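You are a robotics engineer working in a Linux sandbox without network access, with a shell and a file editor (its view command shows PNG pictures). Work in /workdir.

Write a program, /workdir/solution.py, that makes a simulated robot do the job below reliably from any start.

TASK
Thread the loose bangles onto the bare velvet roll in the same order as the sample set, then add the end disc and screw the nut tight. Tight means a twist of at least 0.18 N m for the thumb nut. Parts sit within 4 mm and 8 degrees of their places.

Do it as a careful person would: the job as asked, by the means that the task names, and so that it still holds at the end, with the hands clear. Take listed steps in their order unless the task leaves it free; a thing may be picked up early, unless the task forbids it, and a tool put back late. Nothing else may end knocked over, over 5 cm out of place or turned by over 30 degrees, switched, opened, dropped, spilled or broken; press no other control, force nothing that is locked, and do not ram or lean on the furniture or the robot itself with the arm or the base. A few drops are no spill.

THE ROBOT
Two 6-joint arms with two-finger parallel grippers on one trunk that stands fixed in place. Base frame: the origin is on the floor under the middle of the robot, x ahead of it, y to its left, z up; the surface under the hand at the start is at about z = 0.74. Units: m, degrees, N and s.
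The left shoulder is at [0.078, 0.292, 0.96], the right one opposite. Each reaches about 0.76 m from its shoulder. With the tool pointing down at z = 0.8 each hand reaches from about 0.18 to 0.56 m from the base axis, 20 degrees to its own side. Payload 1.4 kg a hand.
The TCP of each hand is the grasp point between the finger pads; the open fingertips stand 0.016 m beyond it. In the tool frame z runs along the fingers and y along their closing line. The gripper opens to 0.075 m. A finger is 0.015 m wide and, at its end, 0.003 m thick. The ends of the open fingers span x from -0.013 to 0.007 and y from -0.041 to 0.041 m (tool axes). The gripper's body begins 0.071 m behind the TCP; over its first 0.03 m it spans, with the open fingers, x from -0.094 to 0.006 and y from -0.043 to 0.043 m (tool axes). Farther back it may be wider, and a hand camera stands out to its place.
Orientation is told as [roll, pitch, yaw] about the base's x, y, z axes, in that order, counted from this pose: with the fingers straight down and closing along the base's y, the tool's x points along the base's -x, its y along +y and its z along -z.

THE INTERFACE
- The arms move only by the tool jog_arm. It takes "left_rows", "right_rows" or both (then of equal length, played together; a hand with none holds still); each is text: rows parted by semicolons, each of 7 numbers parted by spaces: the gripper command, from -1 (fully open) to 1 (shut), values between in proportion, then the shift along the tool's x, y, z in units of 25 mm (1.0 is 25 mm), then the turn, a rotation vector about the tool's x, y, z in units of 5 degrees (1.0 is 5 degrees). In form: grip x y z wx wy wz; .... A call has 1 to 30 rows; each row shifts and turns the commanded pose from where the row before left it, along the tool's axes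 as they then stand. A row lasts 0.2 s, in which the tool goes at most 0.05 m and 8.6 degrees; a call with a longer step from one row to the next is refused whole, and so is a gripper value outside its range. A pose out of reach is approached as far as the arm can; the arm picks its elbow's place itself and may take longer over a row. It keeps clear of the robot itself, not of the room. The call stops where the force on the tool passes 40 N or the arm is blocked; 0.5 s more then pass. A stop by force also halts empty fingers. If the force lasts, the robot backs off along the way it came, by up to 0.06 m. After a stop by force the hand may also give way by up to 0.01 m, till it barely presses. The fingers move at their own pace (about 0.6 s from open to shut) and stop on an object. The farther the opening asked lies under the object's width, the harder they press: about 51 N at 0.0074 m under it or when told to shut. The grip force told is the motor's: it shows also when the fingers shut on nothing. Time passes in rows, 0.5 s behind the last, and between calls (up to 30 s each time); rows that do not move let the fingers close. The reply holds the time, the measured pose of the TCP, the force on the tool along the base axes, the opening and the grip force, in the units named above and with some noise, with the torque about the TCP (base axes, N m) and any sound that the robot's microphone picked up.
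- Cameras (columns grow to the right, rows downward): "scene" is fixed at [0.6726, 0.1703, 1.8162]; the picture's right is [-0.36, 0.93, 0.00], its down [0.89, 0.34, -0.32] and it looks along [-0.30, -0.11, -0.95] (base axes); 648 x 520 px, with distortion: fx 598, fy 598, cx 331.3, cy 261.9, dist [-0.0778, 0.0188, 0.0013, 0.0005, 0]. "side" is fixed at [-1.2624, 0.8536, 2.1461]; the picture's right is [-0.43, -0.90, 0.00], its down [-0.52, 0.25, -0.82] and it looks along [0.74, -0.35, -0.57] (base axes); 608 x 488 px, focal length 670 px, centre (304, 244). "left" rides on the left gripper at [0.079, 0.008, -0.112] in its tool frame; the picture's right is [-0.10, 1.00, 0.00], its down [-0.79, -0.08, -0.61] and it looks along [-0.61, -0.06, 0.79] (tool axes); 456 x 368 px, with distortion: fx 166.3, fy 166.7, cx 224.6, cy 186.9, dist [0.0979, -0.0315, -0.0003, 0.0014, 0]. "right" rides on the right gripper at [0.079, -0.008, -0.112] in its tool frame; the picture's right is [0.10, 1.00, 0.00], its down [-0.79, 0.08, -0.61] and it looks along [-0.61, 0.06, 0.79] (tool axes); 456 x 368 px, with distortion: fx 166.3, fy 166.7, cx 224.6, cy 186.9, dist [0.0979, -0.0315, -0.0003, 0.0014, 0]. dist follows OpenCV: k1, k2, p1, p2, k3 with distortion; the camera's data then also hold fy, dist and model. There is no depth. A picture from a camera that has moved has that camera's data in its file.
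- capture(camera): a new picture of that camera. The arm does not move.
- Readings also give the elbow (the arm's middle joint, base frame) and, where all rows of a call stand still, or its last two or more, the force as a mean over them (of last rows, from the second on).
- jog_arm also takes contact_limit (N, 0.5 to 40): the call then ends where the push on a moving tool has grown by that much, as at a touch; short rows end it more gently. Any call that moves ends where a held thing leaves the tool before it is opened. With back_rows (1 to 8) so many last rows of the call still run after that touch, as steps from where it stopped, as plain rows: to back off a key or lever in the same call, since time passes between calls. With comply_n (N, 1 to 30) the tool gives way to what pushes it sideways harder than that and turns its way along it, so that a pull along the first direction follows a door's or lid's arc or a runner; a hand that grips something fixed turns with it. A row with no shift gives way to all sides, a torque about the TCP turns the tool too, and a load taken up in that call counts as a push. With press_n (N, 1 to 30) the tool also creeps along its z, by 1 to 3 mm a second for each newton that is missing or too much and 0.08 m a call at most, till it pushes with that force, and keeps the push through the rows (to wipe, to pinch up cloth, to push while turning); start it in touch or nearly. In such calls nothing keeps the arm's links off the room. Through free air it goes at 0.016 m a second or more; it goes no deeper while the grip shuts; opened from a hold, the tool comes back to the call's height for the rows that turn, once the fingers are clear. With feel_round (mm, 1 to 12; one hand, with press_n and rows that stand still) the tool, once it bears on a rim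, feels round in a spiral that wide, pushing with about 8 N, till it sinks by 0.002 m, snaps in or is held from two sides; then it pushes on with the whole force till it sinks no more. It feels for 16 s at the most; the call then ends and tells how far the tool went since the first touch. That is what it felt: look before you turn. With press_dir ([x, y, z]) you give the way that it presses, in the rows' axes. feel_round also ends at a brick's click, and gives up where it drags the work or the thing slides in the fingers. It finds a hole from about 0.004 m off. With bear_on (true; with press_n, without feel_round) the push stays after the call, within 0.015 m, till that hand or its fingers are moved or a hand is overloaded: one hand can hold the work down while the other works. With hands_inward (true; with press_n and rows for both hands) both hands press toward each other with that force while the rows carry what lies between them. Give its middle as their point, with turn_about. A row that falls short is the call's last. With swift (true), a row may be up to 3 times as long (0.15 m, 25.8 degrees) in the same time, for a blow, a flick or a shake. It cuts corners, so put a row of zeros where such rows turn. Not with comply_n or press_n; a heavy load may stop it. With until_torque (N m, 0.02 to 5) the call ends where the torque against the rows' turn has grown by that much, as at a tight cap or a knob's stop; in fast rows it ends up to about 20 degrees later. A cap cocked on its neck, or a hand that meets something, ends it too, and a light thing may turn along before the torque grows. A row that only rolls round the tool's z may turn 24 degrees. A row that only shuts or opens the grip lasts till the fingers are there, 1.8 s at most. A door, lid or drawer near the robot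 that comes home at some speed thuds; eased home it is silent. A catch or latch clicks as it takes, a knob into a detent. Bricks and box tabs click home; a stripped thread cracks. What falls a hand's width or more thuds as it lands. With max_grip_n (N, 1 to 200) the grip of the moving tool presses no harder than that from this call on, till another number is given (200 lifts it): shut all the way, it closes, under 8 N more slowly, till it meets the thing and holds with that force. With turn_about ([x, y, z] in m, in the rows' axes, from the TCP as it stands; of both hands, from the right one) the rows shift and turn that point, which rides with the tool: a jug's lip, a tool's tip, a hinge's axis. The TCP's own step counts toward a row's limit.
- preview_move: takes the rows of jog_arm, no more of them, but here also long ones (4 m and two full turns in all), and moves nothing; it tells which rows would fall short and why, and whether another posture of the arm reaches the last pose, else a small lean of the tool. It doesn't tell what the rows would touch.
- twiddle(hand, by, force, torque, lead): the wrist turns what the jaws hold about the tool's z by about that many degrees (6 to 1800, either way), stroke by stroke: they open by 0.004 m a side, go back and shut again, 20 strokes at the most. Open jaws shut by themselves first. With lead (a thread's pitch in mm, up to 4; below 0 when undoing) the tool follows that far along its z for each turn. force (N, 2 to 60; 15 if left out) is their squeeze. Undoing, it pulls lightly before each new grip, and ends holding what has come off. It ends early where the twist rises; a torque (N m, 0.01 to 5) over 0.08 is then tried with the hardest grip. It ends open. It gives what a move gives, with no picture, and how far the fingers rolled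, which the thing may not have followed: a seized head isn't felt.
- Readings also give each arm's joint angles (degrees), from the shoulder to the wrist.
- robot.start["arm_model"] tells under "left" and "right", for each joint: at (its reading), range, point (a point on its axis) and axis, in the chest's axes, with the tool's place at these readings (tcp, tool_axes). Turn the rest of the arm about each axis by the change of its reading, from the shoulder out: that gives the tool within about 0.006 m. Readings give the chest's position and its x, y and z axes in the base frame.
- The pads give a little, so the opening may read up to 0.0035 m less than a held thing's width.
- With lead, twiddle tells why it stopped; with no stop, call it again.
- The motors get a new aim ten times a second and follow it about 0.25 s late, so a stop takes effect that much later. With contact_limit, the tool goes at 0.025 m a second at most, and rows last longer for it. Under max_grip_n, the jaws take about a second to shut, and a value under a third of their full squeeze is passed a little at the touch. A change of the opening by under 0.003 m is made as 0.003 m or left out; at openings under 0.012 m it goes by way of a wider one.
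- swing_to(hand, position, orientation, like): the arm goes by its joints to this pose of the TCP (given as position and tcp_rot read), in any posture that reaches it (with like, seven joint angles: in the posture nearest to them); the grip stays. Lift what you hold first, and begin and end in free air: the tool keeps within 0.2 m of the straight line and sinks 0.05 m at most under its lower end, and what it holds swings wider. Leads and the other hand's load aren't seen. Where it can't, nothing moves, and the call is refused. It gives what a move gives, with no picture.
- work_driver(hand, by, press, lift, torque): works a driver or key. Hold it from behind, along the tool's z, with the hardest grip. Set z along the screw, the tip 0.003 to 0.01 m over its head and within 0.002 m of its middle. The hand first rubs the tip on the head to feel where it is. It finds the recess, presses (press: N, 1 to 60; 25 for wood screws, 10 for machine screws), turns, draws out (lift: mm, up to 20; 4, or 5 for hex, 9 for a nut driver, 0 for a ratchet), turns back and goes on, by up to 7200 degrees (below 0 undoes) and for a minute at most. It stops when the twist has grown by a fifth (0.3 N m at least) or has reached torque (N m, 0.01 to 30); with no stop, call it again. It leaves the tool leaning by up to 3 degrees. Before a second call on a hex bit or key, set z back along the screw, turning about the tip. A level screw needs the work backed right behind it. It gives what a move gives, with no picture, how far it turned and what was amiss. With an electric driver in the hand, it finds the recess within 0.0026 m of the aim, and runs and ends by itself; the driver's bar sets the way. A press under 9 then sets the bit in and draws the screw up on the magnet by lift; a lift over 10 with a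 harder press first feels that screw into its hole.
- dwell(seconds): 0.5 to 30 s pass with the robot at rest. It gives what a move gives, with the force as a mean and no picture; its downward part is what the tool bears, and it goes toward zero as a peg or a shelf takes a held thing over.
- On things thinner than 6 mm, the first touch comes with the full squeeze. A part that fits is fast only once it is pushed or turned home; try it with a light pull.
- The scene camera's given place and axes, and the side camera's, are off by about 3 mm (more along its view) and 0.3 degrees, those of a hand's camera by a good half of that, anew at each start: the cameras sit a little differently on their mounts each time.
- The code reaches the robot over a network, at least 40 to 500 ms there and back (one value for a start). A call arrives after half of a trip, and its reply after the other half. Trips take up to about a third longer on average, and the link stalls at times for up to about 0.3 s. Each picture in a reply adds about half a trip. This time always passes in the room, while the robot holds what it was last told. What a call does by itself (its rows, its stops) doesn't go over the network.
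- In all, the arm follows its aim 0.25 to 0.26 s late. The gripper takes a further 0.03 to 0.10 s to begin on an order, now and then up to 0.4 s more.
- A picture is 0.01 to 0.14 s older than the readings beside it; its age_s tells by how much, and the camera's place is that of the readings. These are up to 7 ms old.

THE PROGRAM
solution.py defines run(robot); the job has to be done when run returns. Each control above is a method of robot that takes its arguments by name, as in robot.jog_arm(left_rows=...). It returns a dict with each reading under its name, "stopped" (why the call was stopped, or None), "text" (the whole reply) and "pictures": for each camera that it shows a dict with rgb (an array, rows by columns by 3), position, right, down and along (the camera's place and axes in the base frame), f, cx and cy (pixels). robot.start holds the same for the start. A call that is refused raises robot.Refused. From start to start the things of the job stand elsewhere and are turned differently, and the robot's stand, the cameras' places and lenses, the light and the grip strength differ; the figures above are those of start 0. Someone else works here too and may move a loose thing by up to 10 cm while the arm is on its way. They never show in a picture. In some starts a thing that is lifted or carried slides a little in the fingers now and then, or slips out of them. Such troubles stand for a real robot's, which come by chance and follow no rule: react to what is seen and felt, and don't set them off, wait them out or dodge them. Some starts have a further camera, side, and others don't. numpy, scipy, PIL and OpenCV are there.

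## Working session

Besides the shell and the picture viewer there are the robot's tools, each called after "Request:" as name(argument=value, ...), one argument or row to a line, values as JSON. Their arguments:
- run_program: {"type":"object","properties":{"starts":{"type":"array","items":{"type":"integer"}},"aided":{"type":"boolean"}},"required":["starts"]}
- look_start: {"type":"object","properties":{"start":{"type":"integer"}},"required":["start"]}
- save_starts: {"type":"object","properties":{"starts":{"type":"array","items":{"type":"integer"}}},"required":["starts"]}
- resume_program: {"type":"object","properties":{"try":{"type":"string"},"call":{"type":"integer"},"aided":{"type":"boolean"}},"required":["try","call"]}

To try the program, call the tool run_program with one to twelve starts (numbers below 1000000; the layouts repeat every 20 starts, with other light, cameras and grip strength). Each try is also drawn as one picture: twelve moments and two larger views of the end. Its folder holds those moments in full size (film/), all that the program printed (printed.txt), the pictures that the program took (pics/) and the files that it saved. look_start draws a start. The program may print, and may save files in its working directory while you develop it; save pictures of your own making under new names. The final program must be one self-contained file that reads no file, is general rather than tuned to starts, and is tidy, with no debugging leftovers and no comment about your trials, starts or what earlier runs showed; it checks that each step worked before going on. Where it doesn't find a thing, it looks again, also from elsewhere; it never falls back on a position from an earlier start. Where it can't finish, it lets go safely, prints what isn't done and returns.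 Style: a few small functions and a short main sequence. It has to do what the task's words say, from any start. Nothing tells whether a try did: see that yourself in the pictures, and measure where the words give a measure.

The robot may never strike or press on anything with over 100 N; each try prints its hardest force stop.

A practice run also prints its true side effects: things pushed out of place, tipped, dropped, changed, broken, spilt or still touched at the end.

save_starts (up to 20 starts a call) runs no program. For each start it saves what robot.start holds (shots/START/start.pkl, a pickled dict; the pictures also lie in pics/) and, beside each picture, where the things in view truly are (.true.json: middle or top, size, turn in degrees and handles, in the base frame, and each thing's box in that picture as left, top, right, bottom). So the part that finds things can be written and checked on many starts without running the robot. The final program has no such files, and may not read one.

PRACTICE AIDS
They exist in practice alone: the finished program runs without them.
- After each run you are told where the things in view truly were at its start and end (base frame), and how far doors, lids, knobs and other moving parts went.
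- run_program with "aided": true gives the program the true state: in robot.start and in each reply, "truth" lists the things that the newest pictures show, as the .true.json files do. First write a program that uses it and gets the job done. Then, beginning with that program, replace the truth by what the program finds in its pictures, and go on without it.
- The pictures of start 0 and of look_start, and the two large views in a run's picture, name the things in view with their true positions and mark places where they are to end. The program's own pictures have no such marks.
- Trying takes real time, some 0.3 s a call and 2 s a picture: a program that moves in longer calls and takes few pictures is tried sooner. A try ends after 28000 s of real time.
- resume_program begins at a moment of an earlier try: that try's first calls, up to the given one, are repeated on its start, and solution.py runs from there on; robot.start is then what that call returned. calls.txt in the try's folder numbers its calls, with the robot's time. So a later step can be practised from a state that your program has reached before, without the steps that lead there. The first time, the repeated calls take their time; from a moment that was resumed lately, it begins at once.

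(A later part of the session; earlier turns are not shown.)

View /workdir/view/a.png

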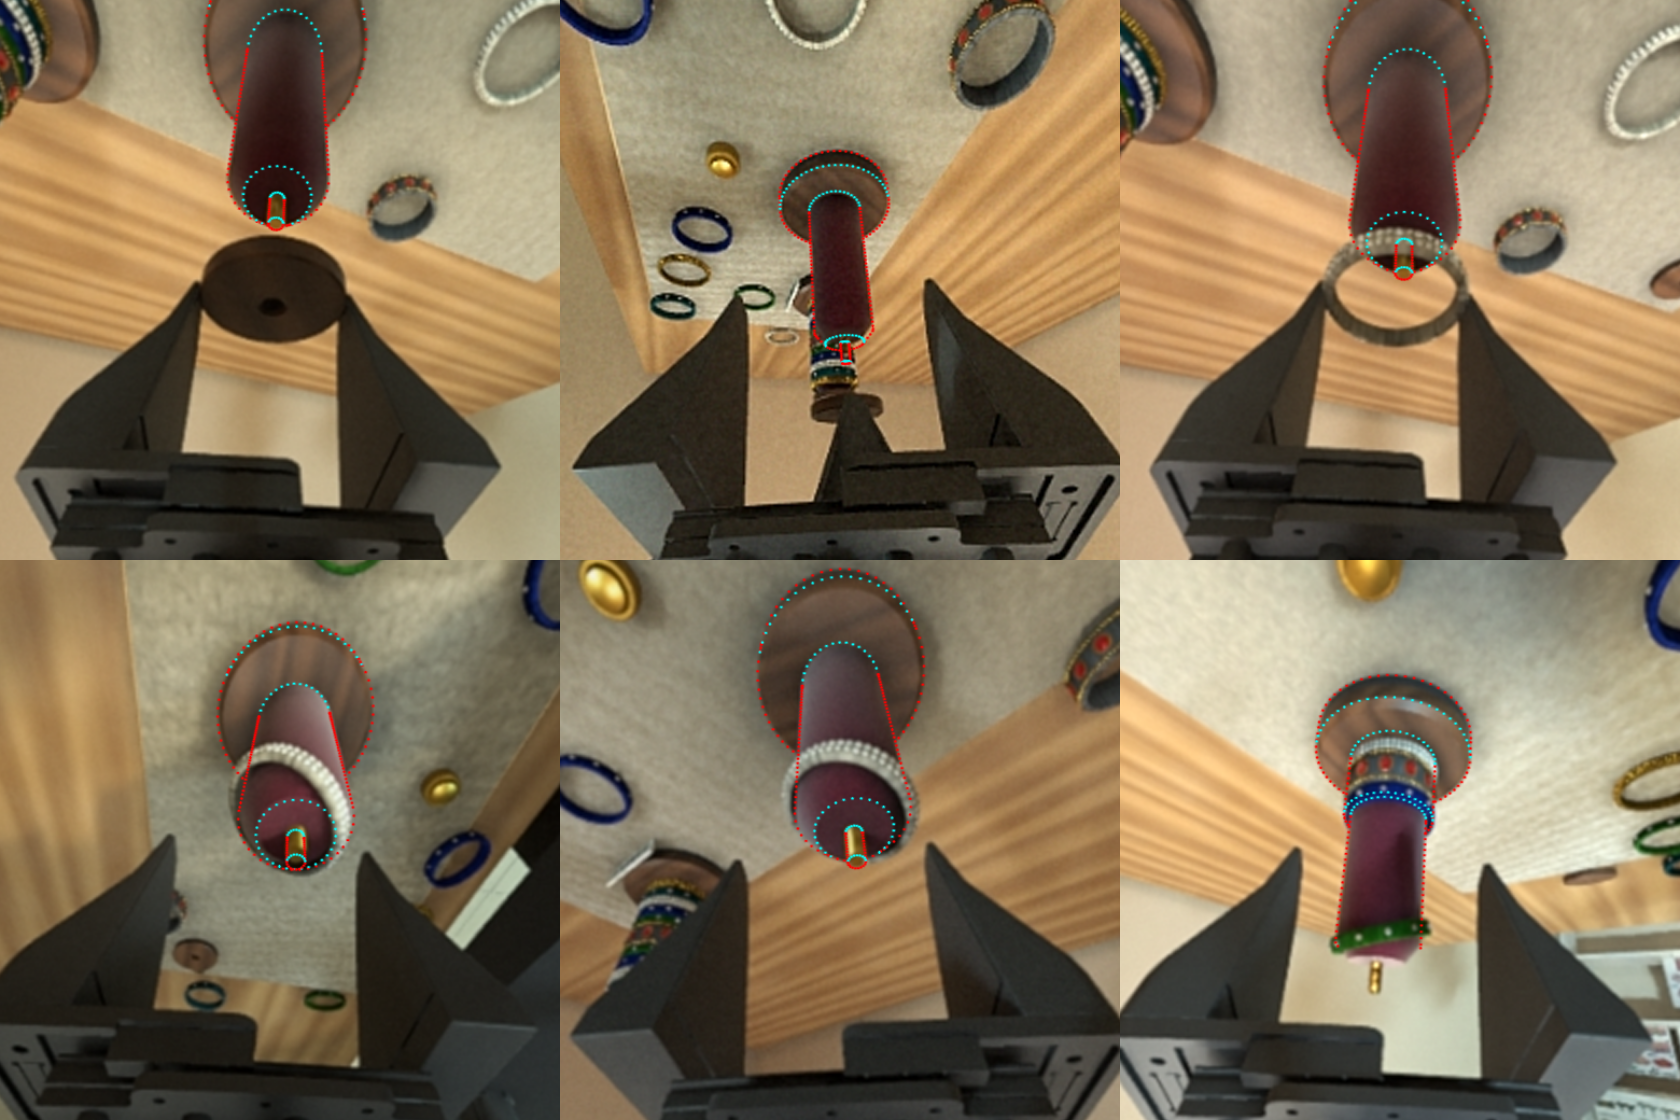

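```bash
cd /workdir; rm -f view/*.png; wc -l src/*.py dev/*.py; cat src/10_geometry.py src/20_shapes.py
```

```text
    90 src/10_geometry.py
   106 src/20_shapes.py
   254 src/30_vision.py
   105 src/40_world.py
   263 src/50_arm.py
   504 src/60_job.py
    28 dev/a1.py
    14 dev/a2.py
    16 dev/a3.py
    21 dev/a4.py
    17 dev/a5.py
    11 dev/a6.py
    25 dev/a7.py
    20 dev/b1.py
    20 dev/b1b.py
    12 dev/b2.py
    12 dev/b3.py
    11 dev/c1.py
    29 dev/c2.py
     9 dev/c3.py
    47 dev/cal.py
    53 dev/cal2.py
    20 dev/crop.py
    10 dev/d1.py
     7 dev/d2.py
    50 dev/dbg.py
    36 dev/det.py
    51 dev/fit.py
    37 dev/kin.py
    39 dev/lib0.py
    97 dev/lib1.py
   147 dev/lib2.py
    13 dev/modes.py
     6 dev/mont.py
    35 dev/off.py
    44 dev/oracle.py
    29 dev/rec.py
    12 dev/sh.py
     7 dev/sheet.py
     6 dev/summ.py
    22 dev/t1.py
    10 dev/t2.py
     6 dev/t3.py
    16 dev/t4.py
    13 dev/t5.py
    21 dev/t6.py
     8 dev/tk.py
    10 dev/v1.py
    31 dev/vis.py
    57 dev/x_collect.py
    42 dev/x_fr.py
    17 dev/x_settle.py
    32 dev/x_squeeze.py
    14 dev/x_survey.py
    10 dev/x_thread.py
    17 dev/x_tol.py
  2639 total
import contextlib
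import copy
import functools
from collections import Counter, namedtuple

import cv2
import numpy as np
from scipy import ndimage
from scipy.spatial.transform import Rotation

X, Y, UP = np.eye(3)


# ---------------------------------------------------------------- geometry

def unit(v):
    return v / (np.linalg.norm(v, axis=-1, keepdims=True) + 1e-12)


def turn(axis, degrees=1.0):
    """Rotation matrices about an axis; any number of angles or axes at once."""
    vector = np.asarray(axis) * np.radians(degrees)[..., None]
    return Rotation.from_rotvec(vector.reshape(-1, 3)).as_matrix().reshape(*vector.shape, 3)


def apply(R, v):
    return (R @ np.asarray(v)[..., None])[..., 0]


def tool_axes(yaw, lean, roll=0.0):
    """Tool orientation: fingers down, leaning forward by `lean`, facing `yaw`."""
    return turn(UP, yaw) @ turn(-Y, lean) @ turn(X, roll) @ np.diag([-1.0, 1.0, -1.0])


def heading(v):
    return np.degrees(np.arctan2(v[..., 1], v[..., 0]))


def apart(a, b):
    """Level distance between places."""
    return np.linalg.norm((a - b)[..., :2], axis=-1)


def angle(a, b):
    return np.degrees(np.arccos(np.clip(a @ b, -1, 1)))


class Chain:
    """Closed-form kinematics of one arm, with its lengths and limits taken from the arm model."""

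    def __init__(self, model, chest):
        real = np.any(model["axis"], axis=1)
        point, axis = np.array(model["point"])[real] + chest, unit(np.array(model["axis"])[real])
        tcp, R = np.array(model["tcp"]) + chest, Rotation.from_matrix(np.transpose(model["tool_axes"])).as_matrix()
        wrist = point[5] + axis[5] * ((point[4] - point[5]) @ axis[5])
        self.wrist = R.T @ (wrist - tcp)
        self.shoulder = np.array([*point[0, :2], point[1, 2]])
        self.out, self.upper, self.fore, self.neck = np.linalg.norm(
            [point[1] - self.shoulder, point[2] - point[1], point[3] - point[2], wrist - point[3]], axis=1)
        sense = np.sign([axis[0, 2], 1, 1, 1, axis[4] @ np.cross(axis[1], UP), axis[5] @ R[:, 2]])
        room = (np.array(model["range"])[real].T - np.array(model["at"])[real]) * sense
        self.low, self.high = np.sort(room, axis=0) + self.angles(tcp, R)
        self.low[2] = max(self.low[2], 15.0)  # keep the elbow from stretching fully

    def pose(self, q):
        swing, lift, bend, nod, side, roll = np.moveaxis(q, -1, 0)
        lean = -lift - bend - nod
        reach = (self.out * X + self.upper * apply(turn(Y, lift), X) + self.fore * apply(turn(Y, lift + bend), X)
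                 - self.neck * apply(turn(-Y, lean), UP))
        R = tool_axes(swing, lean, side) @ turn(UP, roll)
        return self.shoulder + apply(turn(UP, swing), reach) - apply(R, self.wrist), R

    def angles(self, p, R):
        """Joint angles for a pose of the tool; NaN where it is out of reach."""
        wrist = p + apply(R, self.wrist) - self.shoulder
        swing = heading(wrist)
        R = turn(UP, -swing) @ R
        side, lean = np.arcsin(R[..., 1, 2]), np.arctan2(R[..., 0, 2], -R[..., 2, 2])
        across = np.cos(lean)[..., None] * R[..., 0, :] + np.sin(lean)[..., None] * R[..., 2, :]
        r = np.hypot(wrist[..., 0], wrist[..., 1]) - self.out - self.neck * np.sin(lean)
        z = wrist[..., 2] + self.neck * np.cos(lean)
        with np.errstate(invalid="ignore"):
            bend = np.arccos((r * r + z * z - self.upper ** 2 - self.fore ** 2) / (2 * self.upper * self.fore))
        lift = -np.arctan2(z, r) - np.arctan2(self.fore * np.sin(bend), self.upper + self.fore * np.cos(bend))
        roll = np.arctan2(across[..., 1], -across[..., 0])
        return np.degrees(np.stack([np.radians(swing), lift, bend, -lift - bend - lean, side, roll], -1))

    def margin(self, q):
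        """Degrees left to the nearest joint limit."""
        return np.nan_to_num(np.minimum(q - self.low, self.high - q).min(-1), nan=-99.0)


# ---------------------------------------------------------------- shapes of the parts

BOARD = 0.751  # height of the board that the work stands on
BASE_TOP, ROLL_TOP, STUD_TOP = 0.016, 0.161, 0.180  # above the roll's foot
HEIGHT = dict(gold=0.010, pearl=0.010, green=0.010, blue=0.012, teal=0.012, ruby=0.024, disc=0.010, nut=0.020)
BANGLES = list(HEIGHT)[:6]


@functools.cache
def circle(count):
    return apply(turn(UP, (np.arange(count) + 0.5) * 360 / count), X)


def frame(axis):
    x = unit(np.cross(Y, axis))
    return np.column_stack([x, np.cross(axis, x), axis])


class Shape:
    """A turned solid, given by the corners (radius, height; mm) of its section, counter-clockwise."""

    def __init__(self, *corners):
        self.corner = np.array(corners) / 1000
        self.edge = np.roll(self.corner, -1, axis=0) - self.corner
        self.normal = unit(self.edge[:, ::-1] * [1, -1])
        self.section = np.zeros((2400, 600), np.uint8)  # 0.1 mm cells, from 30 mm below the origin
        cv2.fillPoly(self.section, [np.int32((self.corner + [0, 0.03]) * 1e4)], 1)
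        self.section = cv2.erode(self.section, np.ones((7, 7)))
        self.squeeze = np.eye(3)

    def squeezed(self, way, share):
        """This solid narrowed to a share of its width along a direction in the room."""
        shape = copy.copy(self)
        shape.squeeze = np.eye(3) + (share - 1) * np.outer(way, way)
        return shape

    def hides(self, points, eye):
        """Which points have this solid between them and the eye, all in the solid's frame."""
        way, (wide, high) = unit(eye - points), self.corner.max(0)
        level = np.hypot(way[:, 0], way[:, 1]) + 1e-6
        nearest = -(points * way)[:, :2].sum(1) / level ** 2
        enter = np.maximum(nearest - wide / level, 0.001)
        leave = np.minimum(nearest + wide / level, (high - points[:, 2]) / np.maximum(way[:, 2], 1e-6))
        ray = points[:, None] + np.linspace(enter, np.maximum(enter, leave), 40, axis=1)[..., None] * way[:, None]
        r, z = np.int32(np.hypot(ray[..., 0], ray[..., 1]) * 1e4), np.int32((ray[..., 2] + 0.03) * 1e4)
        return self.section[z.clip(0, 2399), r.clip(0, 599)].any(1)

    def facing(self, around, eye):
        """For each face and direction round the axis: does it face the eye?"""
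        return self.normal[:, :1] * (around @ eye) + self.normal[:, 1:] * eye[2] > (self.normal * self.corner).sum(1)[:, None]

    def outline(self, eye):
        """Points, tangents (with the solid on their left) and weights of the edges seen from the eye."""
        parts = []
        for i, ((r, z), (dr, dz), (nr, nz)) in enumerate(zip(self.corner, self.edge, self.normal)):
            if r > 0:
                around = circle(int(16 + 900 * r))
                before, after = 1 * self.facing(around, eye)[[i - 1, i]]
                crease = 0.4 * (self.normal[i - 1] @ self.normal[i] < 0.7)
                parts.append((around * r + z * UP, np.cross(UP, around) * (2 * after - 1)[:, None],
                              np.array([0, 1, crease])[before + after]))
            graze = (nr * r + nz * (z - eye[2])) / (nr * np.hypot(*eye[:2]) + 1e-12)
            if r + dr > 0 and abs(graze) < 1:
                count = int(1 + abs(dz) / (0.0015 + 0.1 * r))
                t = ((np.arange(count) + 0.5) / count)[:, None]
                for side in (1, -1):
                    way = turn(UP, heading(eye) + side * np.degrees(np.arccos(graze))) @ X
                    parts.append((way * (r + dr * t) + UP * (z + dz * t), side * (way * dr + UP * dz) + 0 * t, np.ones(count)))
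        points, tangents, weights = (np.concatenate(part) for part in zip(*parts))
        seen = (weights > 0) & ~self.hides(points, eye)
        return points[seen], unit(tangents[seen]), weights[seen]

    def surface(self, eye):
        """Points on the faces seen from the eye."""
        around, middle = circle(32), self.corner + self.edge / 2
        points = middle[:, :1, None] * around + middle[:, 1:, None] * UP
        sight = unit(eye - points)
        square = self.normal[:, :1] * (sight * around).sum(-1) + self.normal[:, 1:] * sight[..., 2]
        points = points[(square * np.linalg.norm(self.edge, axis=1)[:, None] > 0.002) & (middle[:, :1] > 0)]
        return points[~self.hides(points, eye)]


def tube(inner, outer, height):
    return Shape((inner, -height / 2), (outer, -height / 2), (outer, height / 2), (inner, height / 2))


NUT = [(14, -10), (14, 3), (11.5, 4), (11, 7), (7, 9.5), (0, 10)]
SHAPES = dict(gold=tube(26.9, 30.6, 8.5), pearl=tube(26.9, 30.5, 8), green=tube(26.8, 30.1, 8.6), blue=tube(27, 30.5, 10.5),
              teal=tube(27, 30.5, 10.5), ruby=tube(26.5, 29.8, 22), disc=tube(4.5, 28.7, 9.5), nut=Shape((0, -10), *NUT))


@functools.cache
def stand(*parts):
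    """A roll on its base with these parts on it."""
    top = 16 + 1000 * sum(HEIGHT[kind] for kind in parts if kind in BANGLES)
    corners = [(0, 0), (55, 0), (54.7, 16)] + [(30.4, 16), (30.4, top)] * bool(parts) + [(25.8, top)]
    corners += [(25.8, 150)] * (top < 149) + [(17, 161)] + [(28.7, 161.5), (28.7, 171)] * ("disc" in parts)
    if "nut" in parts:
        return Shape(*corners, *((r, z + 181.5) for r, z in NUT))
    return Shape(*corners, (3.6, corners[-1][1]), (3.6, 179), (0, 179))


FINGER_SHAPE = Shape((0, -2), (9, -2), (24, 60), (0, 60))  # wraps a finger, from its tip up
FULL = ("gold",) * 13 + ("disc", "nut")  # any finished set has this outline
```

```bash
cd /workdir; cat src/30_vision.py src/40_world.py
```

```text
# ---------------------------------------------------------------- seeing

def camera_pose(picture):
    axes = np.column_stack([picture["right"], picture["down"], picture["along"]])
    return np.array(picture["position"], float), Rotation.from_matrix(axes).as_matrix()


class View:
    """A hand camera's picture together with where the camera and the tool really were."""

    def __init__(self, picture, arm):
        eye, axes = camera_pose(picture)
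        R = axes @ arm.mount[1].T
        self.q = arm.chain.angles(eye - R @ arm.mount[0], R)
        (self.eye, self.axes), self.tool, self.gap = arm.camera(self.q), arm.true(self.q), picture["gap"]
        self.rgb = picture["rgb"].astype(np.float32) + 12
        self.focal = np.array([picture["f"], picture.get("fy", picture["f"])])
        self.middle, self.lens = np.array([picture["cx"], picture["cy"]]), picture.get("dist", np.zeros(5))
        self.world, self.screens = arm.world, arm.world.screens()  # (shape, centre, axis) of solids that may stand in the way

    def pixel(self, points):
        local = (points - self.eye) @ self.axes
        x, y = np.moveaxis(local[..., :2] / np.maximum(local[..., 2:], 1e-3), -1, 0)
        k1, k2, p1, p2, k3 = self.lens
        r2 = np.minimum(x * x + y * y, 3.2)
        grow = 1 + r2 * (k1 + r2 * (k2 + r2 * k3))
        bent = [x * grow + 2 * p1 * x * y + p2 * (r2 + 2 * x * x), y * grow + p1 * (r2 + 2 * y * y) + 2 * p2 * x * y]
        return np.stack(bent, -1) * self.focal + self.middle

    def read(self, pixels):
        grid = pixels.reshape(-1, pixels.shape[-2], 2).astype(np.float32)
        values = cv2.remap(self.rgb, grid, None, cv2.INTER_CUBIC, borderMode=cv2.BORDER_REPLICATE)
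        return np.maximum(values, 8).reshape(*pixels.shape[:-1], 3)

    def colours(self, points):
        """Logarithms of red, green and blue at points in the room."""
        return np.log(self.read(self.pixel(points)))

    def framed(self, points):
        """Which points lie inside the picture and not behind the gripper."""
        pixels = self.pixel(points)
        inside = ((pixels > 2) & (pixels < np.array(self.rgb.shape[1::-1]) - 3)).all(-1)
        eye, ray = (self.eye - self.tool[0]) @ self.tool[1], (points - self.eye) @ self.tool[1]
        with np.errstate(all="ignore"):
            _, y, z = np.moveaxis(eye + ray * (0.007 - eye[0]) / ray[..., :1], -1, 0)
        beside = abs(y) - self.gap / 2
        finger = (z < 0.022) & (beside > -0.002 - 0.3 * (0.016 - z).clip(0)) & (beside < 0.006 + 0.5 * (0.016 - z))
        return inside & ~((ray[..., 0] < 0) & (finger | (z < -0.04)))

    def shows(self, points):
        seen = self.framed(points)
        for shape, centre, axis in self.screens:
            seen &= ~shape.hides((points - centre) @ frame(axis), (self.eye - centre) @ frame(axis))
        return seen


def edges(view, shape, centre, axis):
    """A shape's edges that the picture can show, counted from its centre, and their share of all its edges."""
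    R = shape.squeeze @ frame(axis)
    points, tangents, weights = shape.outline(np.linalg.solve(R, view.eye - centre))
    seen = view.shows(centre + points @ R.T)
    return points[seen] @ R.T, tangents[seen] @ R.T, weights[seen], weights[seen].sum() / weights.sum()


def tints(view, shape, centre, axis):
    """Colours found on a shape's faces, darkest first."""
    R = shape.squeeze @ frame(axis)
    points = centre + shape.surface(np.linalg.solve(R, view.eye - centre)) @ R.T
    seen = view.shows(points)
    colours = view.colours(points[seen] if seen.any() else centre[None])
    return colours[np.argsort(colours.sum(1))]


def edge_strength(view, points, tangents, weights, reach, own):
    """Contrast across edges, for every half pixel up to `reach` beside them.

    Given the thing's `own` colour, its contours count only where they lead from the background to that colour.
    """
    pixels = view.pixel(points)
    along = unit(view.pixel(points + 1e-4 * tangents) - pixels)
    across, offsets = along[:, ::-1] * [1, -1], np.arange(-reach - 0.5, reach + 0.6, 0.5)
    line = pixels[:, None] + offsets[:, None] * across[:, None]
    profile = sum(view.read(line + shift * along[:, None]) for shift in (-1, 0, 1)) / 3
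    level = profile.mean(1, keepdims=True) / 2 + profile.mean((1, 2), keepdims=True) / 2
    change = (profile[:, 2:] - profile[:, :-2]) / level
    strength = np.linalg.norm(change, axis=-1)
    if own is not None:
        strength *= ((change * (np.exp(own) - profile[:, :2].mean(1, keepdims=True))).sum(-1) > 0) | (weights < 1)[:, None]
    return pixels, across, offsets[1:-1], strength


def fit(view, shape, centre, axis=UP, slack=0.02, sway=10.0, rise=None, widths=(2, 1.5, 1, 0.7), plain=True):
    """Slide a shape onto its edges in the picture; returns centre, axis and how well they show (0 to 1).

    `slack` and `rise` (m) and `sway` (degrees) tell how far off the first guess may be; `plain` things have one colour.
    """
    trust = np.diag(np.array([slack, slack, rise or slack, np.radians(sway), np.radians(sway)]) ** -2.0)
    start, R0, moved = centre, frame(axis), np.zeros(5)
    for width in widths:
        local, tangents, weights, share = edges(view, shape, centre, axis)
        if share < 0.2:
            return centre, axis, 0.0
        R, own = np.eye(3), np.median(tints(view, shape, centre, axis), axis=0) if plain else None
        for _ in range(3):
            points = centre + local @ R.T
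            pixels, across, offsets, strength = edge_strength(view, points, tangents @ R.T, weights, np.ceil(3 * width), own)
            vote = (strength + 0.01) ** 3 * np.exp(-(offsets / width) ** 2 / 2)
            off = vote @ offsets / vote.sum(1)
            weight = weights * np.minimum(4 * strength[:, abs(offsets) <= width].max(1), 1) / (1 + (off / width) ** 2)
            ways = [X, Y, UP, np.cross(R0[:, 0], points - centre), np.cross(R0[:, 1], points - centre)]
            J = np.column_stack([((view.pixel(points + 1e-4 * way) - pixels) * across).sum(1) * 1e4 for way in ways])
            moved += np.linalg.solve(J.T * weight @ J + trust, J.T * weight @ off - trust @ moved)
            centre, tip = start + moved[:3], turn(R0[:, :2] @ np.degrees(moved[3:]))
            R, axis = turn(np.cross(axis, tip @ R0[:, 2]), 180 / np.pi) @ R, tip @ R0[:, 2]
    _, _, offsets, strength = edge_strength(view, centre + local @ R.T, tangents @ R.T, weights, 2.5, own)
    sharp = (strength[:, abs(offsets) < 0.6].max(1) - 0.02).clip(0) / (strength.max(1) + 0.02)
    return centre, axis, (sharp ** 2) @ weights / weights.sum() * min(1, 0.3 + share)


def round_things(view, height, on, off, cell=0.003):
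    """Places on a level plane where a circle of radius `on` differs all round from the radii `off`."""
    grid = np.stack(np.meshgrid(np.arange(0.1, 0.78, cell), np.arange(-0.66, 0.66, cell), [height], indexing="ij"), -1)[:, :, 0]
    top = cv2.GaussianBlur(view.colours(grid), (0, 0), 0.6)
    seen = view.framed(grid) & (unit(view.eye - grid)[..., 2] > 0.5)

    def shifted(by):
        return cv2.warpAffine(top, np.array([[1, 0, -by[1] / cell], [0, 1, -by[0] / cell]]), top.shape[1::-1])

    contrast = []
    for way in circle(16):
        here = shifted(way * on)
        steps = np.array([here - shifted(way * r) for r in off])
        contrast.append(steps.min(0).clip(0) + steps.max(0).clip(None, 0))
    contrast = np.array(contrast)
    score = np.sort((contrast * unit(contrast.mean(0))).sum(-1), axis=0)[3:9].mean(0)
    score *= ndimage.uniform_filter(seen * 1.0, int(2 * on / cell) + 3) > 0.85
    peaks = (score == ndimage.maximum_filter(score, 11)) & (score > 0.04)
    return grid[peaks][np.argsort(-score[peaks])]


Sight = namedtuple("Sight", "kind centre axis quality")
HUES = dict(blue=108, teal=173, green=228, gold=281)  # directions from grey, by (red, blue) against green
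PATTERNS = dict(green=(0.028, (0.016, 0.041)), ruby=(0.028, (0.05,)), disc=(0.019, (0.041,)), nut=(0.006, (0.024,)))


def hue(colour):
    return colour[..., [0, 2]] - colour[..., 1:2] - [0.09, -0.16]


def is_velvet(colour):
    red, blue = np.moveaxis(hue(colour), -1, 0)
    return (red > 0.05) & (blue > 0.16)


def named(view, kind, centre, axis):
    """What a thing with the outline of `kind` is, by its colour; None if it is none of the parts."""
    colours = tints(view, SHAPES[kind], centre, axis)
    dark, light = np.median(colours[:len(colours) // 2 + 1], axis=0), colours[len(colours) * 3 // 4]
    ground = np.median(view.colours(centre + circle(16) * (0.025 if kind == "nut" else 0.045)), axis=0)
    shade = hue(dark) - hue(ground) * min(0.7, np.exp((dark - ground).mean())) * (kind in BANGLES)  # blur mixes the ground in
    strength, nearest = max((shade @ (turn(UP, way) @ X)[:2], name) for name, way in HUES.items())
    if kind == "nut":
        return kind if strength > 0.25 and nearest == "gold" else None
    inside = np.median(view.colours(centre + circle(12) @ frame(axis).T * 0.01), axis=0)
    solid = np.linalg.norm(inside - light) < 0.5 * np.linalg.norm(inside - ground)
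    brown = min(hue(light)[0], hue(dark)[0]) > 0.04 and -0.3 < hue(light)[1] < 0.12 and (light - ground).mean() < -0.1
    if solid and brown:
        return "disc"
    faint = max(0.15, 0.055 / np.linalg.norm(view.eye - centre)) + 0.1 * (nearest == "blue")
    if strength > faint and (dark - ground).mean() < -0.2:
        return nearest
    return "ruby" if (dark - ground).mean() < -0.5 else "pearl" if (light - ground).mean() > -0.1 else None


def recognise(view, kind, centre, axis=UP):
    """Fit a part from about here; if its colour tells of another kind, fit that one."""
    for _ in range(2):
        centre, axis, quality = fit(view, SHAPES[kind], centre, axis, sway=1 if kind == "nut" else 12)
        likely = quality and abs(centre[2] - BOARD) < 0.05 and axis[2] > 0.8 and unit(view.eye - centre) @ axis > 0.35
        name = named(view, kind, centre, axis) if likely else None
        if name in (kind, None):
            break
        kind = name
    return Sight(kind, centre, axis, quality * (name == kind))


def recognise_tilted(view, kind, centre):
    """The best fit of a part that may lie flat or aslant."""
    axes = [UP] + list(unit(UP + 0.3 * circle(5))) * (kind != "nut")
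    return max((recognise(view, kind, centre, axis) for axis in axes), key=lambda sight: sight.quality)


def loose_parts(view, patterns=tuple(PATTERNS), known=()):
    """All parts that show well in a picture."""
    sights = list(known)
    for kind in patterns:
        for guess in round_things(view, BOARD + HEIGHT[kind] / 2 - 0.002, *PATTERNS[kind])[:12]:
            if view.shows(guess + circle(8) * 0.02).mean() > 0.6 and all(apart(guess, s.centre) > 0.04 or s.quality < 0.7 for s in sights):
                sights.append((recognise_tilted if kind == "ruby" else recognise)(view, kind, guess))
    found = []
    for sight in sorted(sights, key=lambda s: -s.quality):
        if sight.quality > 0.52 and all(apart(sight.centre, s.centre) > 0.035 for s in found):
            found.append(sight)
    return found


def recognise_stand(view, kind, foot, parts=(), sway=4):
    """Fit the roll (carrying `parts`) or the sample set from about here; only the roll shows velvet."""
    shape = stand(*(parts if kind == "roll" else FULL))
    foot, axis, quality = fit(view, shape, foot, sway=sway, widths=(3, 2, 1.5, 1, 0.7), plain=False)
    side = foot + np.linspace(0.07, 0.145, 16)[:, None] * axis + 0.026 * unit((view.eye - foot) * [1, 1, 0])
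    seen = view.framed(side)
    likely = seen.sum() > 5 and (parts or (is_velvet(view.colours(side))[seen].mean() > 0.5) == (kind == "roll"))
    return Sight(kind, foot, axis, quality * bool(likely))


def stand_guesses(view):
    """Where a round base shows, or a nut or stud on top of a stand."""
    bases, tops = round_things(view, BOARD + 0.012, 0.046, (0.066,)), round_things(view, BOARD + 0.168, 0.02, (0.04,))
    return np.vstack([bases[:4], tops[:3]]) * [1, 1, 0] + BOARD * UP


def caught_bangle(view, roll, kind, seat):
    """A bangle that hangs aslant on the roll's bevel, if there is one."""
    view.screens = [(stand(), roll.centre, roll.axis)]
    sights = [Sight(kind, *fit(view, SHAPES[kind], roll.centre + height * roll.axis, unit(roll.axis + 0.3 * way), slack=0.003, sway=8))
              for height in (0.141, 0.147, 0.153) for way in circle(6)]
    sights = [sight for sight in sights if sight.quality > 0.55 and angle(sight.axis, roll.axis) > 9
              and (sight.centre - roll.centre) @ roll.axis > max(seat + 0.002, 0.13)
              and is_velvet(tints(view, SHAPES[kind], sight.centre, sight.axis)).mean() < 0.3]
    return max(sights, key=lambda sight: sight.quality, default=None)


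BANDS = dict(gold=(0.22, -0.76, -0.27), teal=(-0.7, 0.07, -0.5), pearl=(-0.03, -0.02, 0.18), blue=(-0.28, 0.72, -0.5),
             green=(-0.6, -0.59, -0.48), ruby=(0.28, -0.1, -0.2), velvet=(0.35, 0.25, -0.15), base=(0.15, -0.06, 0))  # hue, lightness


def read_stack(view, foot, axis):
    """The bangles on a roll, bottom first: the run of known heights that best explains its bands of colour."""
    ways = apply(turn(UP, heading(view.eye - foot) + np.linspace(-40, 40, 31)), X)
    colours = view.colours(foot + np.arange(0.0105, 0.159, 0.001)[:, None, None] * axis + 0.03 * ways).mean(1)
    wood = view.colours(foot + BASE_TOP * axis + 0.041 * ways).mean()
    rows = np.column_stack([hue(colours), 0.6 * (colours.mean(1) - wood)])
    cost = {kind: np.append(0, np.linalg.norm(rows - band, axis=1).clip(0, 0.7).cumsum()) for kind, band in BANDS.items()}
    best = {row: (cost["base"][row], ()) for row in range(14)}
    for row in range(len(rows)):
        for kind in BANGLES if row in best else ():
            for end in round(HEIGHT[kind] * 1000) + row + np.arange(-1, 3):
                if end <= len(rows):
                    option = best[row][0] + cost[kind][end] - cost[kind][row] + 0.5, best[row][1] + (kind,)
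                    best[end] = min(best.get(end, option), option)
    return min((value + cost["velvet"][-1] - cost["velvet"][row], kinds) for row, (value, kinds) in best.items())[1]


# ---------------------------------------------------------------- map and self-calibration

# How far an arm's readings may be off: six joint offsets, two sags, the mount, the camera's place and turn.
DOUBT = np.array([0.5, 1, 1, 3.5, 2, 3.5, 0.5, 0.4] + [0.01] * 3 + [0.002] * 3 + [0.2] * 3)
PLAY = np.array([0.06, 0.06, 0.06, 0.1, 0.1, 0.1])  # degrees of backlash


class Thing:
    """A part or a stand on the map; its place is kept in the world's filter."""

    def __init__(self, world, sight):
        self.world, self.slot = world, len(world.state) + np.arange(3)
        self.votes, self.checked = Counter({sight.kind: 0}), False
        world.state, world.cover = np.append(world.state, sight.centre), np.pad(world.cover, (0, 3))
        self.put(sight.centre)

    @property
    def kind(self):
        return self.votes.most_common(1)[0][0]

    @property
    def place(self):
        return self.world.state[self.slot]

    @property
    def axis(self):
        return unit(self.tilts) if angle(unit(self.tilts), UP) > 5 else UP

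    def put(self, place):
        """Forget where it was: it lies about here, on the board or the table."""
        loose = self.kind in HEIGHT
        cover = self.world.cover
        cover[self.slot] = cover[:, self.slot] = 0
        cover[self.slot, self.slot] = np.square([0.05, 0.05, 0.007 if loose else 0.0005])
        self.world.state[self.slot] = [*place[:2], BOARD + (HEIGHT[self.kind] / 2 - 0.002 if loose else 0)]
        self.tilts = 1e-6 * UP  # weighted sum of the axes seen

    def loosen(self, by):
        """Let the next pictures count for more than the earlier ones."""
        self.world.cover[self.slot, self.slot] += by ** 2
        self.tilts = unit(self.tilts) * 0.1


class World:
    """One Kalman filter for both arms' errors and the places of all things seen."""

    def __init__(self):
        self.state, self.cover = np.zeros(2 * len(DOUBT)), np.diag(np.tile(DOUBT, 2) ** 2)
        self.things, self.stands, self.vacated = [], {}, []
        self.stack, self.parts = (), ()  # the parts on the roll, and all that belong there

    def screens(self):
        return [(stand(*(self.stack if kind == "roll" else FULL)), thing.place, UP) for kind, thing in self.stands.items()]

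    def match(self, sights, reach):
        """Pair sights with the things on the map; what is not on it yet is added."""
        pairs = {}
        for sight in sights:
            def distance(thing):
                return apart(thing.place, sight.centre) * (1 if thing.kind == sight.kind else reach / 0.035)

            thing = min(self.things, key=distance, default=None)
            if thing is None or distance(thing) > reach:
                thing = Thing(self, sight)
                self.things.append(thing)
            pairs.setdefault(thing, sight)
        return pairs

    def take_in(self, arm, view, pairs):
        """Learn from what one picture shows; the nearer a thing, the more its kind and tilt count."""
        points = []
        for thing, sight in pairs.items():
            weight = (sight.quality * 0.3 / np.linalg.norm(sight.centre - view.eye)) ** 3
            thing.votes[sight.kind] += weight
            for height in [0.0, ROLL_TOP] if sight.kind == "roll" else [0.0]:
                points.append((thing, height, view.axes.T @ (sight.centre + height * sight.axis - view.eye)))
            if sight.kind == thing.kind:
                thing.tilts = thing.tilts + weight * sight.axis
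        if points:
            self.update(arm, view.q, points)

    def update(self, arm, q, sights):
        """Take in points seen from joint angles `q`: (thing, height above its place, point in the camera's frame)."""
        state = self.state
        self.cover[arm.slot[:6], arm.slot[:6]] += 0.02 ** 2  # the offsets change a little with the posture
        for _ in range(3):
            trials = state[arm.slot] + np.vstack([0 * DOUBT, np.diag(DOUBT * 1e-3)])
            eyes, axes = arm.camera(q, trials)
            H, miss = np.zeros((len(sights), 3, len(state))), np.zeros((len(sights), 3))
            noise = np.zeros((len(sights), 3, len(sights), 3))
            for i, (thing, height, point) in enumerate(sights):
                expected = apply(axes.transpose(0, 2, 1), state[thing.slot] + height * UP - eyes)
                H[i][:, arm.slot] = (expected[1:] - expected[0]).T / (DOUBT * 1e-3)
                H[i][:, thing.slot], miss[i] = axes[0].T, point - expected[0]
                far, depth = np.linalg.norm(point), dict(nut=0.04, pearl=0.025, ruby=0.02, sample=0.03).get(thing.kind, 0.01)
                own = (0.0003 ** 2 + (0.002 * far) ** 2) * np.eye(3) + depth ** 2 * (1 + (far / 0.25) ** 2) * np.outer(point, point)
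                noise[i, :, i] = own * max(1, miss[i] @ np.linalg.solve(own, miss[i]) / 9 if state is not self.state else 1)
            H, noise = H.reshape(-1, len(state)), noise.reshape(miss.size, -1)
            play = H[:, arm.slot[:6]] * PLAY
            gain = np.linalg.solve(H @ self.cover @ H.T + noise + play @ play.T, H @ self.cover).T
            state = self.state + gain @ (miss.ravel() + H @ (state - self.state))
        self.state, self.cover = state, self.cover - gain @ H @ self.cover
        self.cover = (self.cover + self.cover.T) / 2
```

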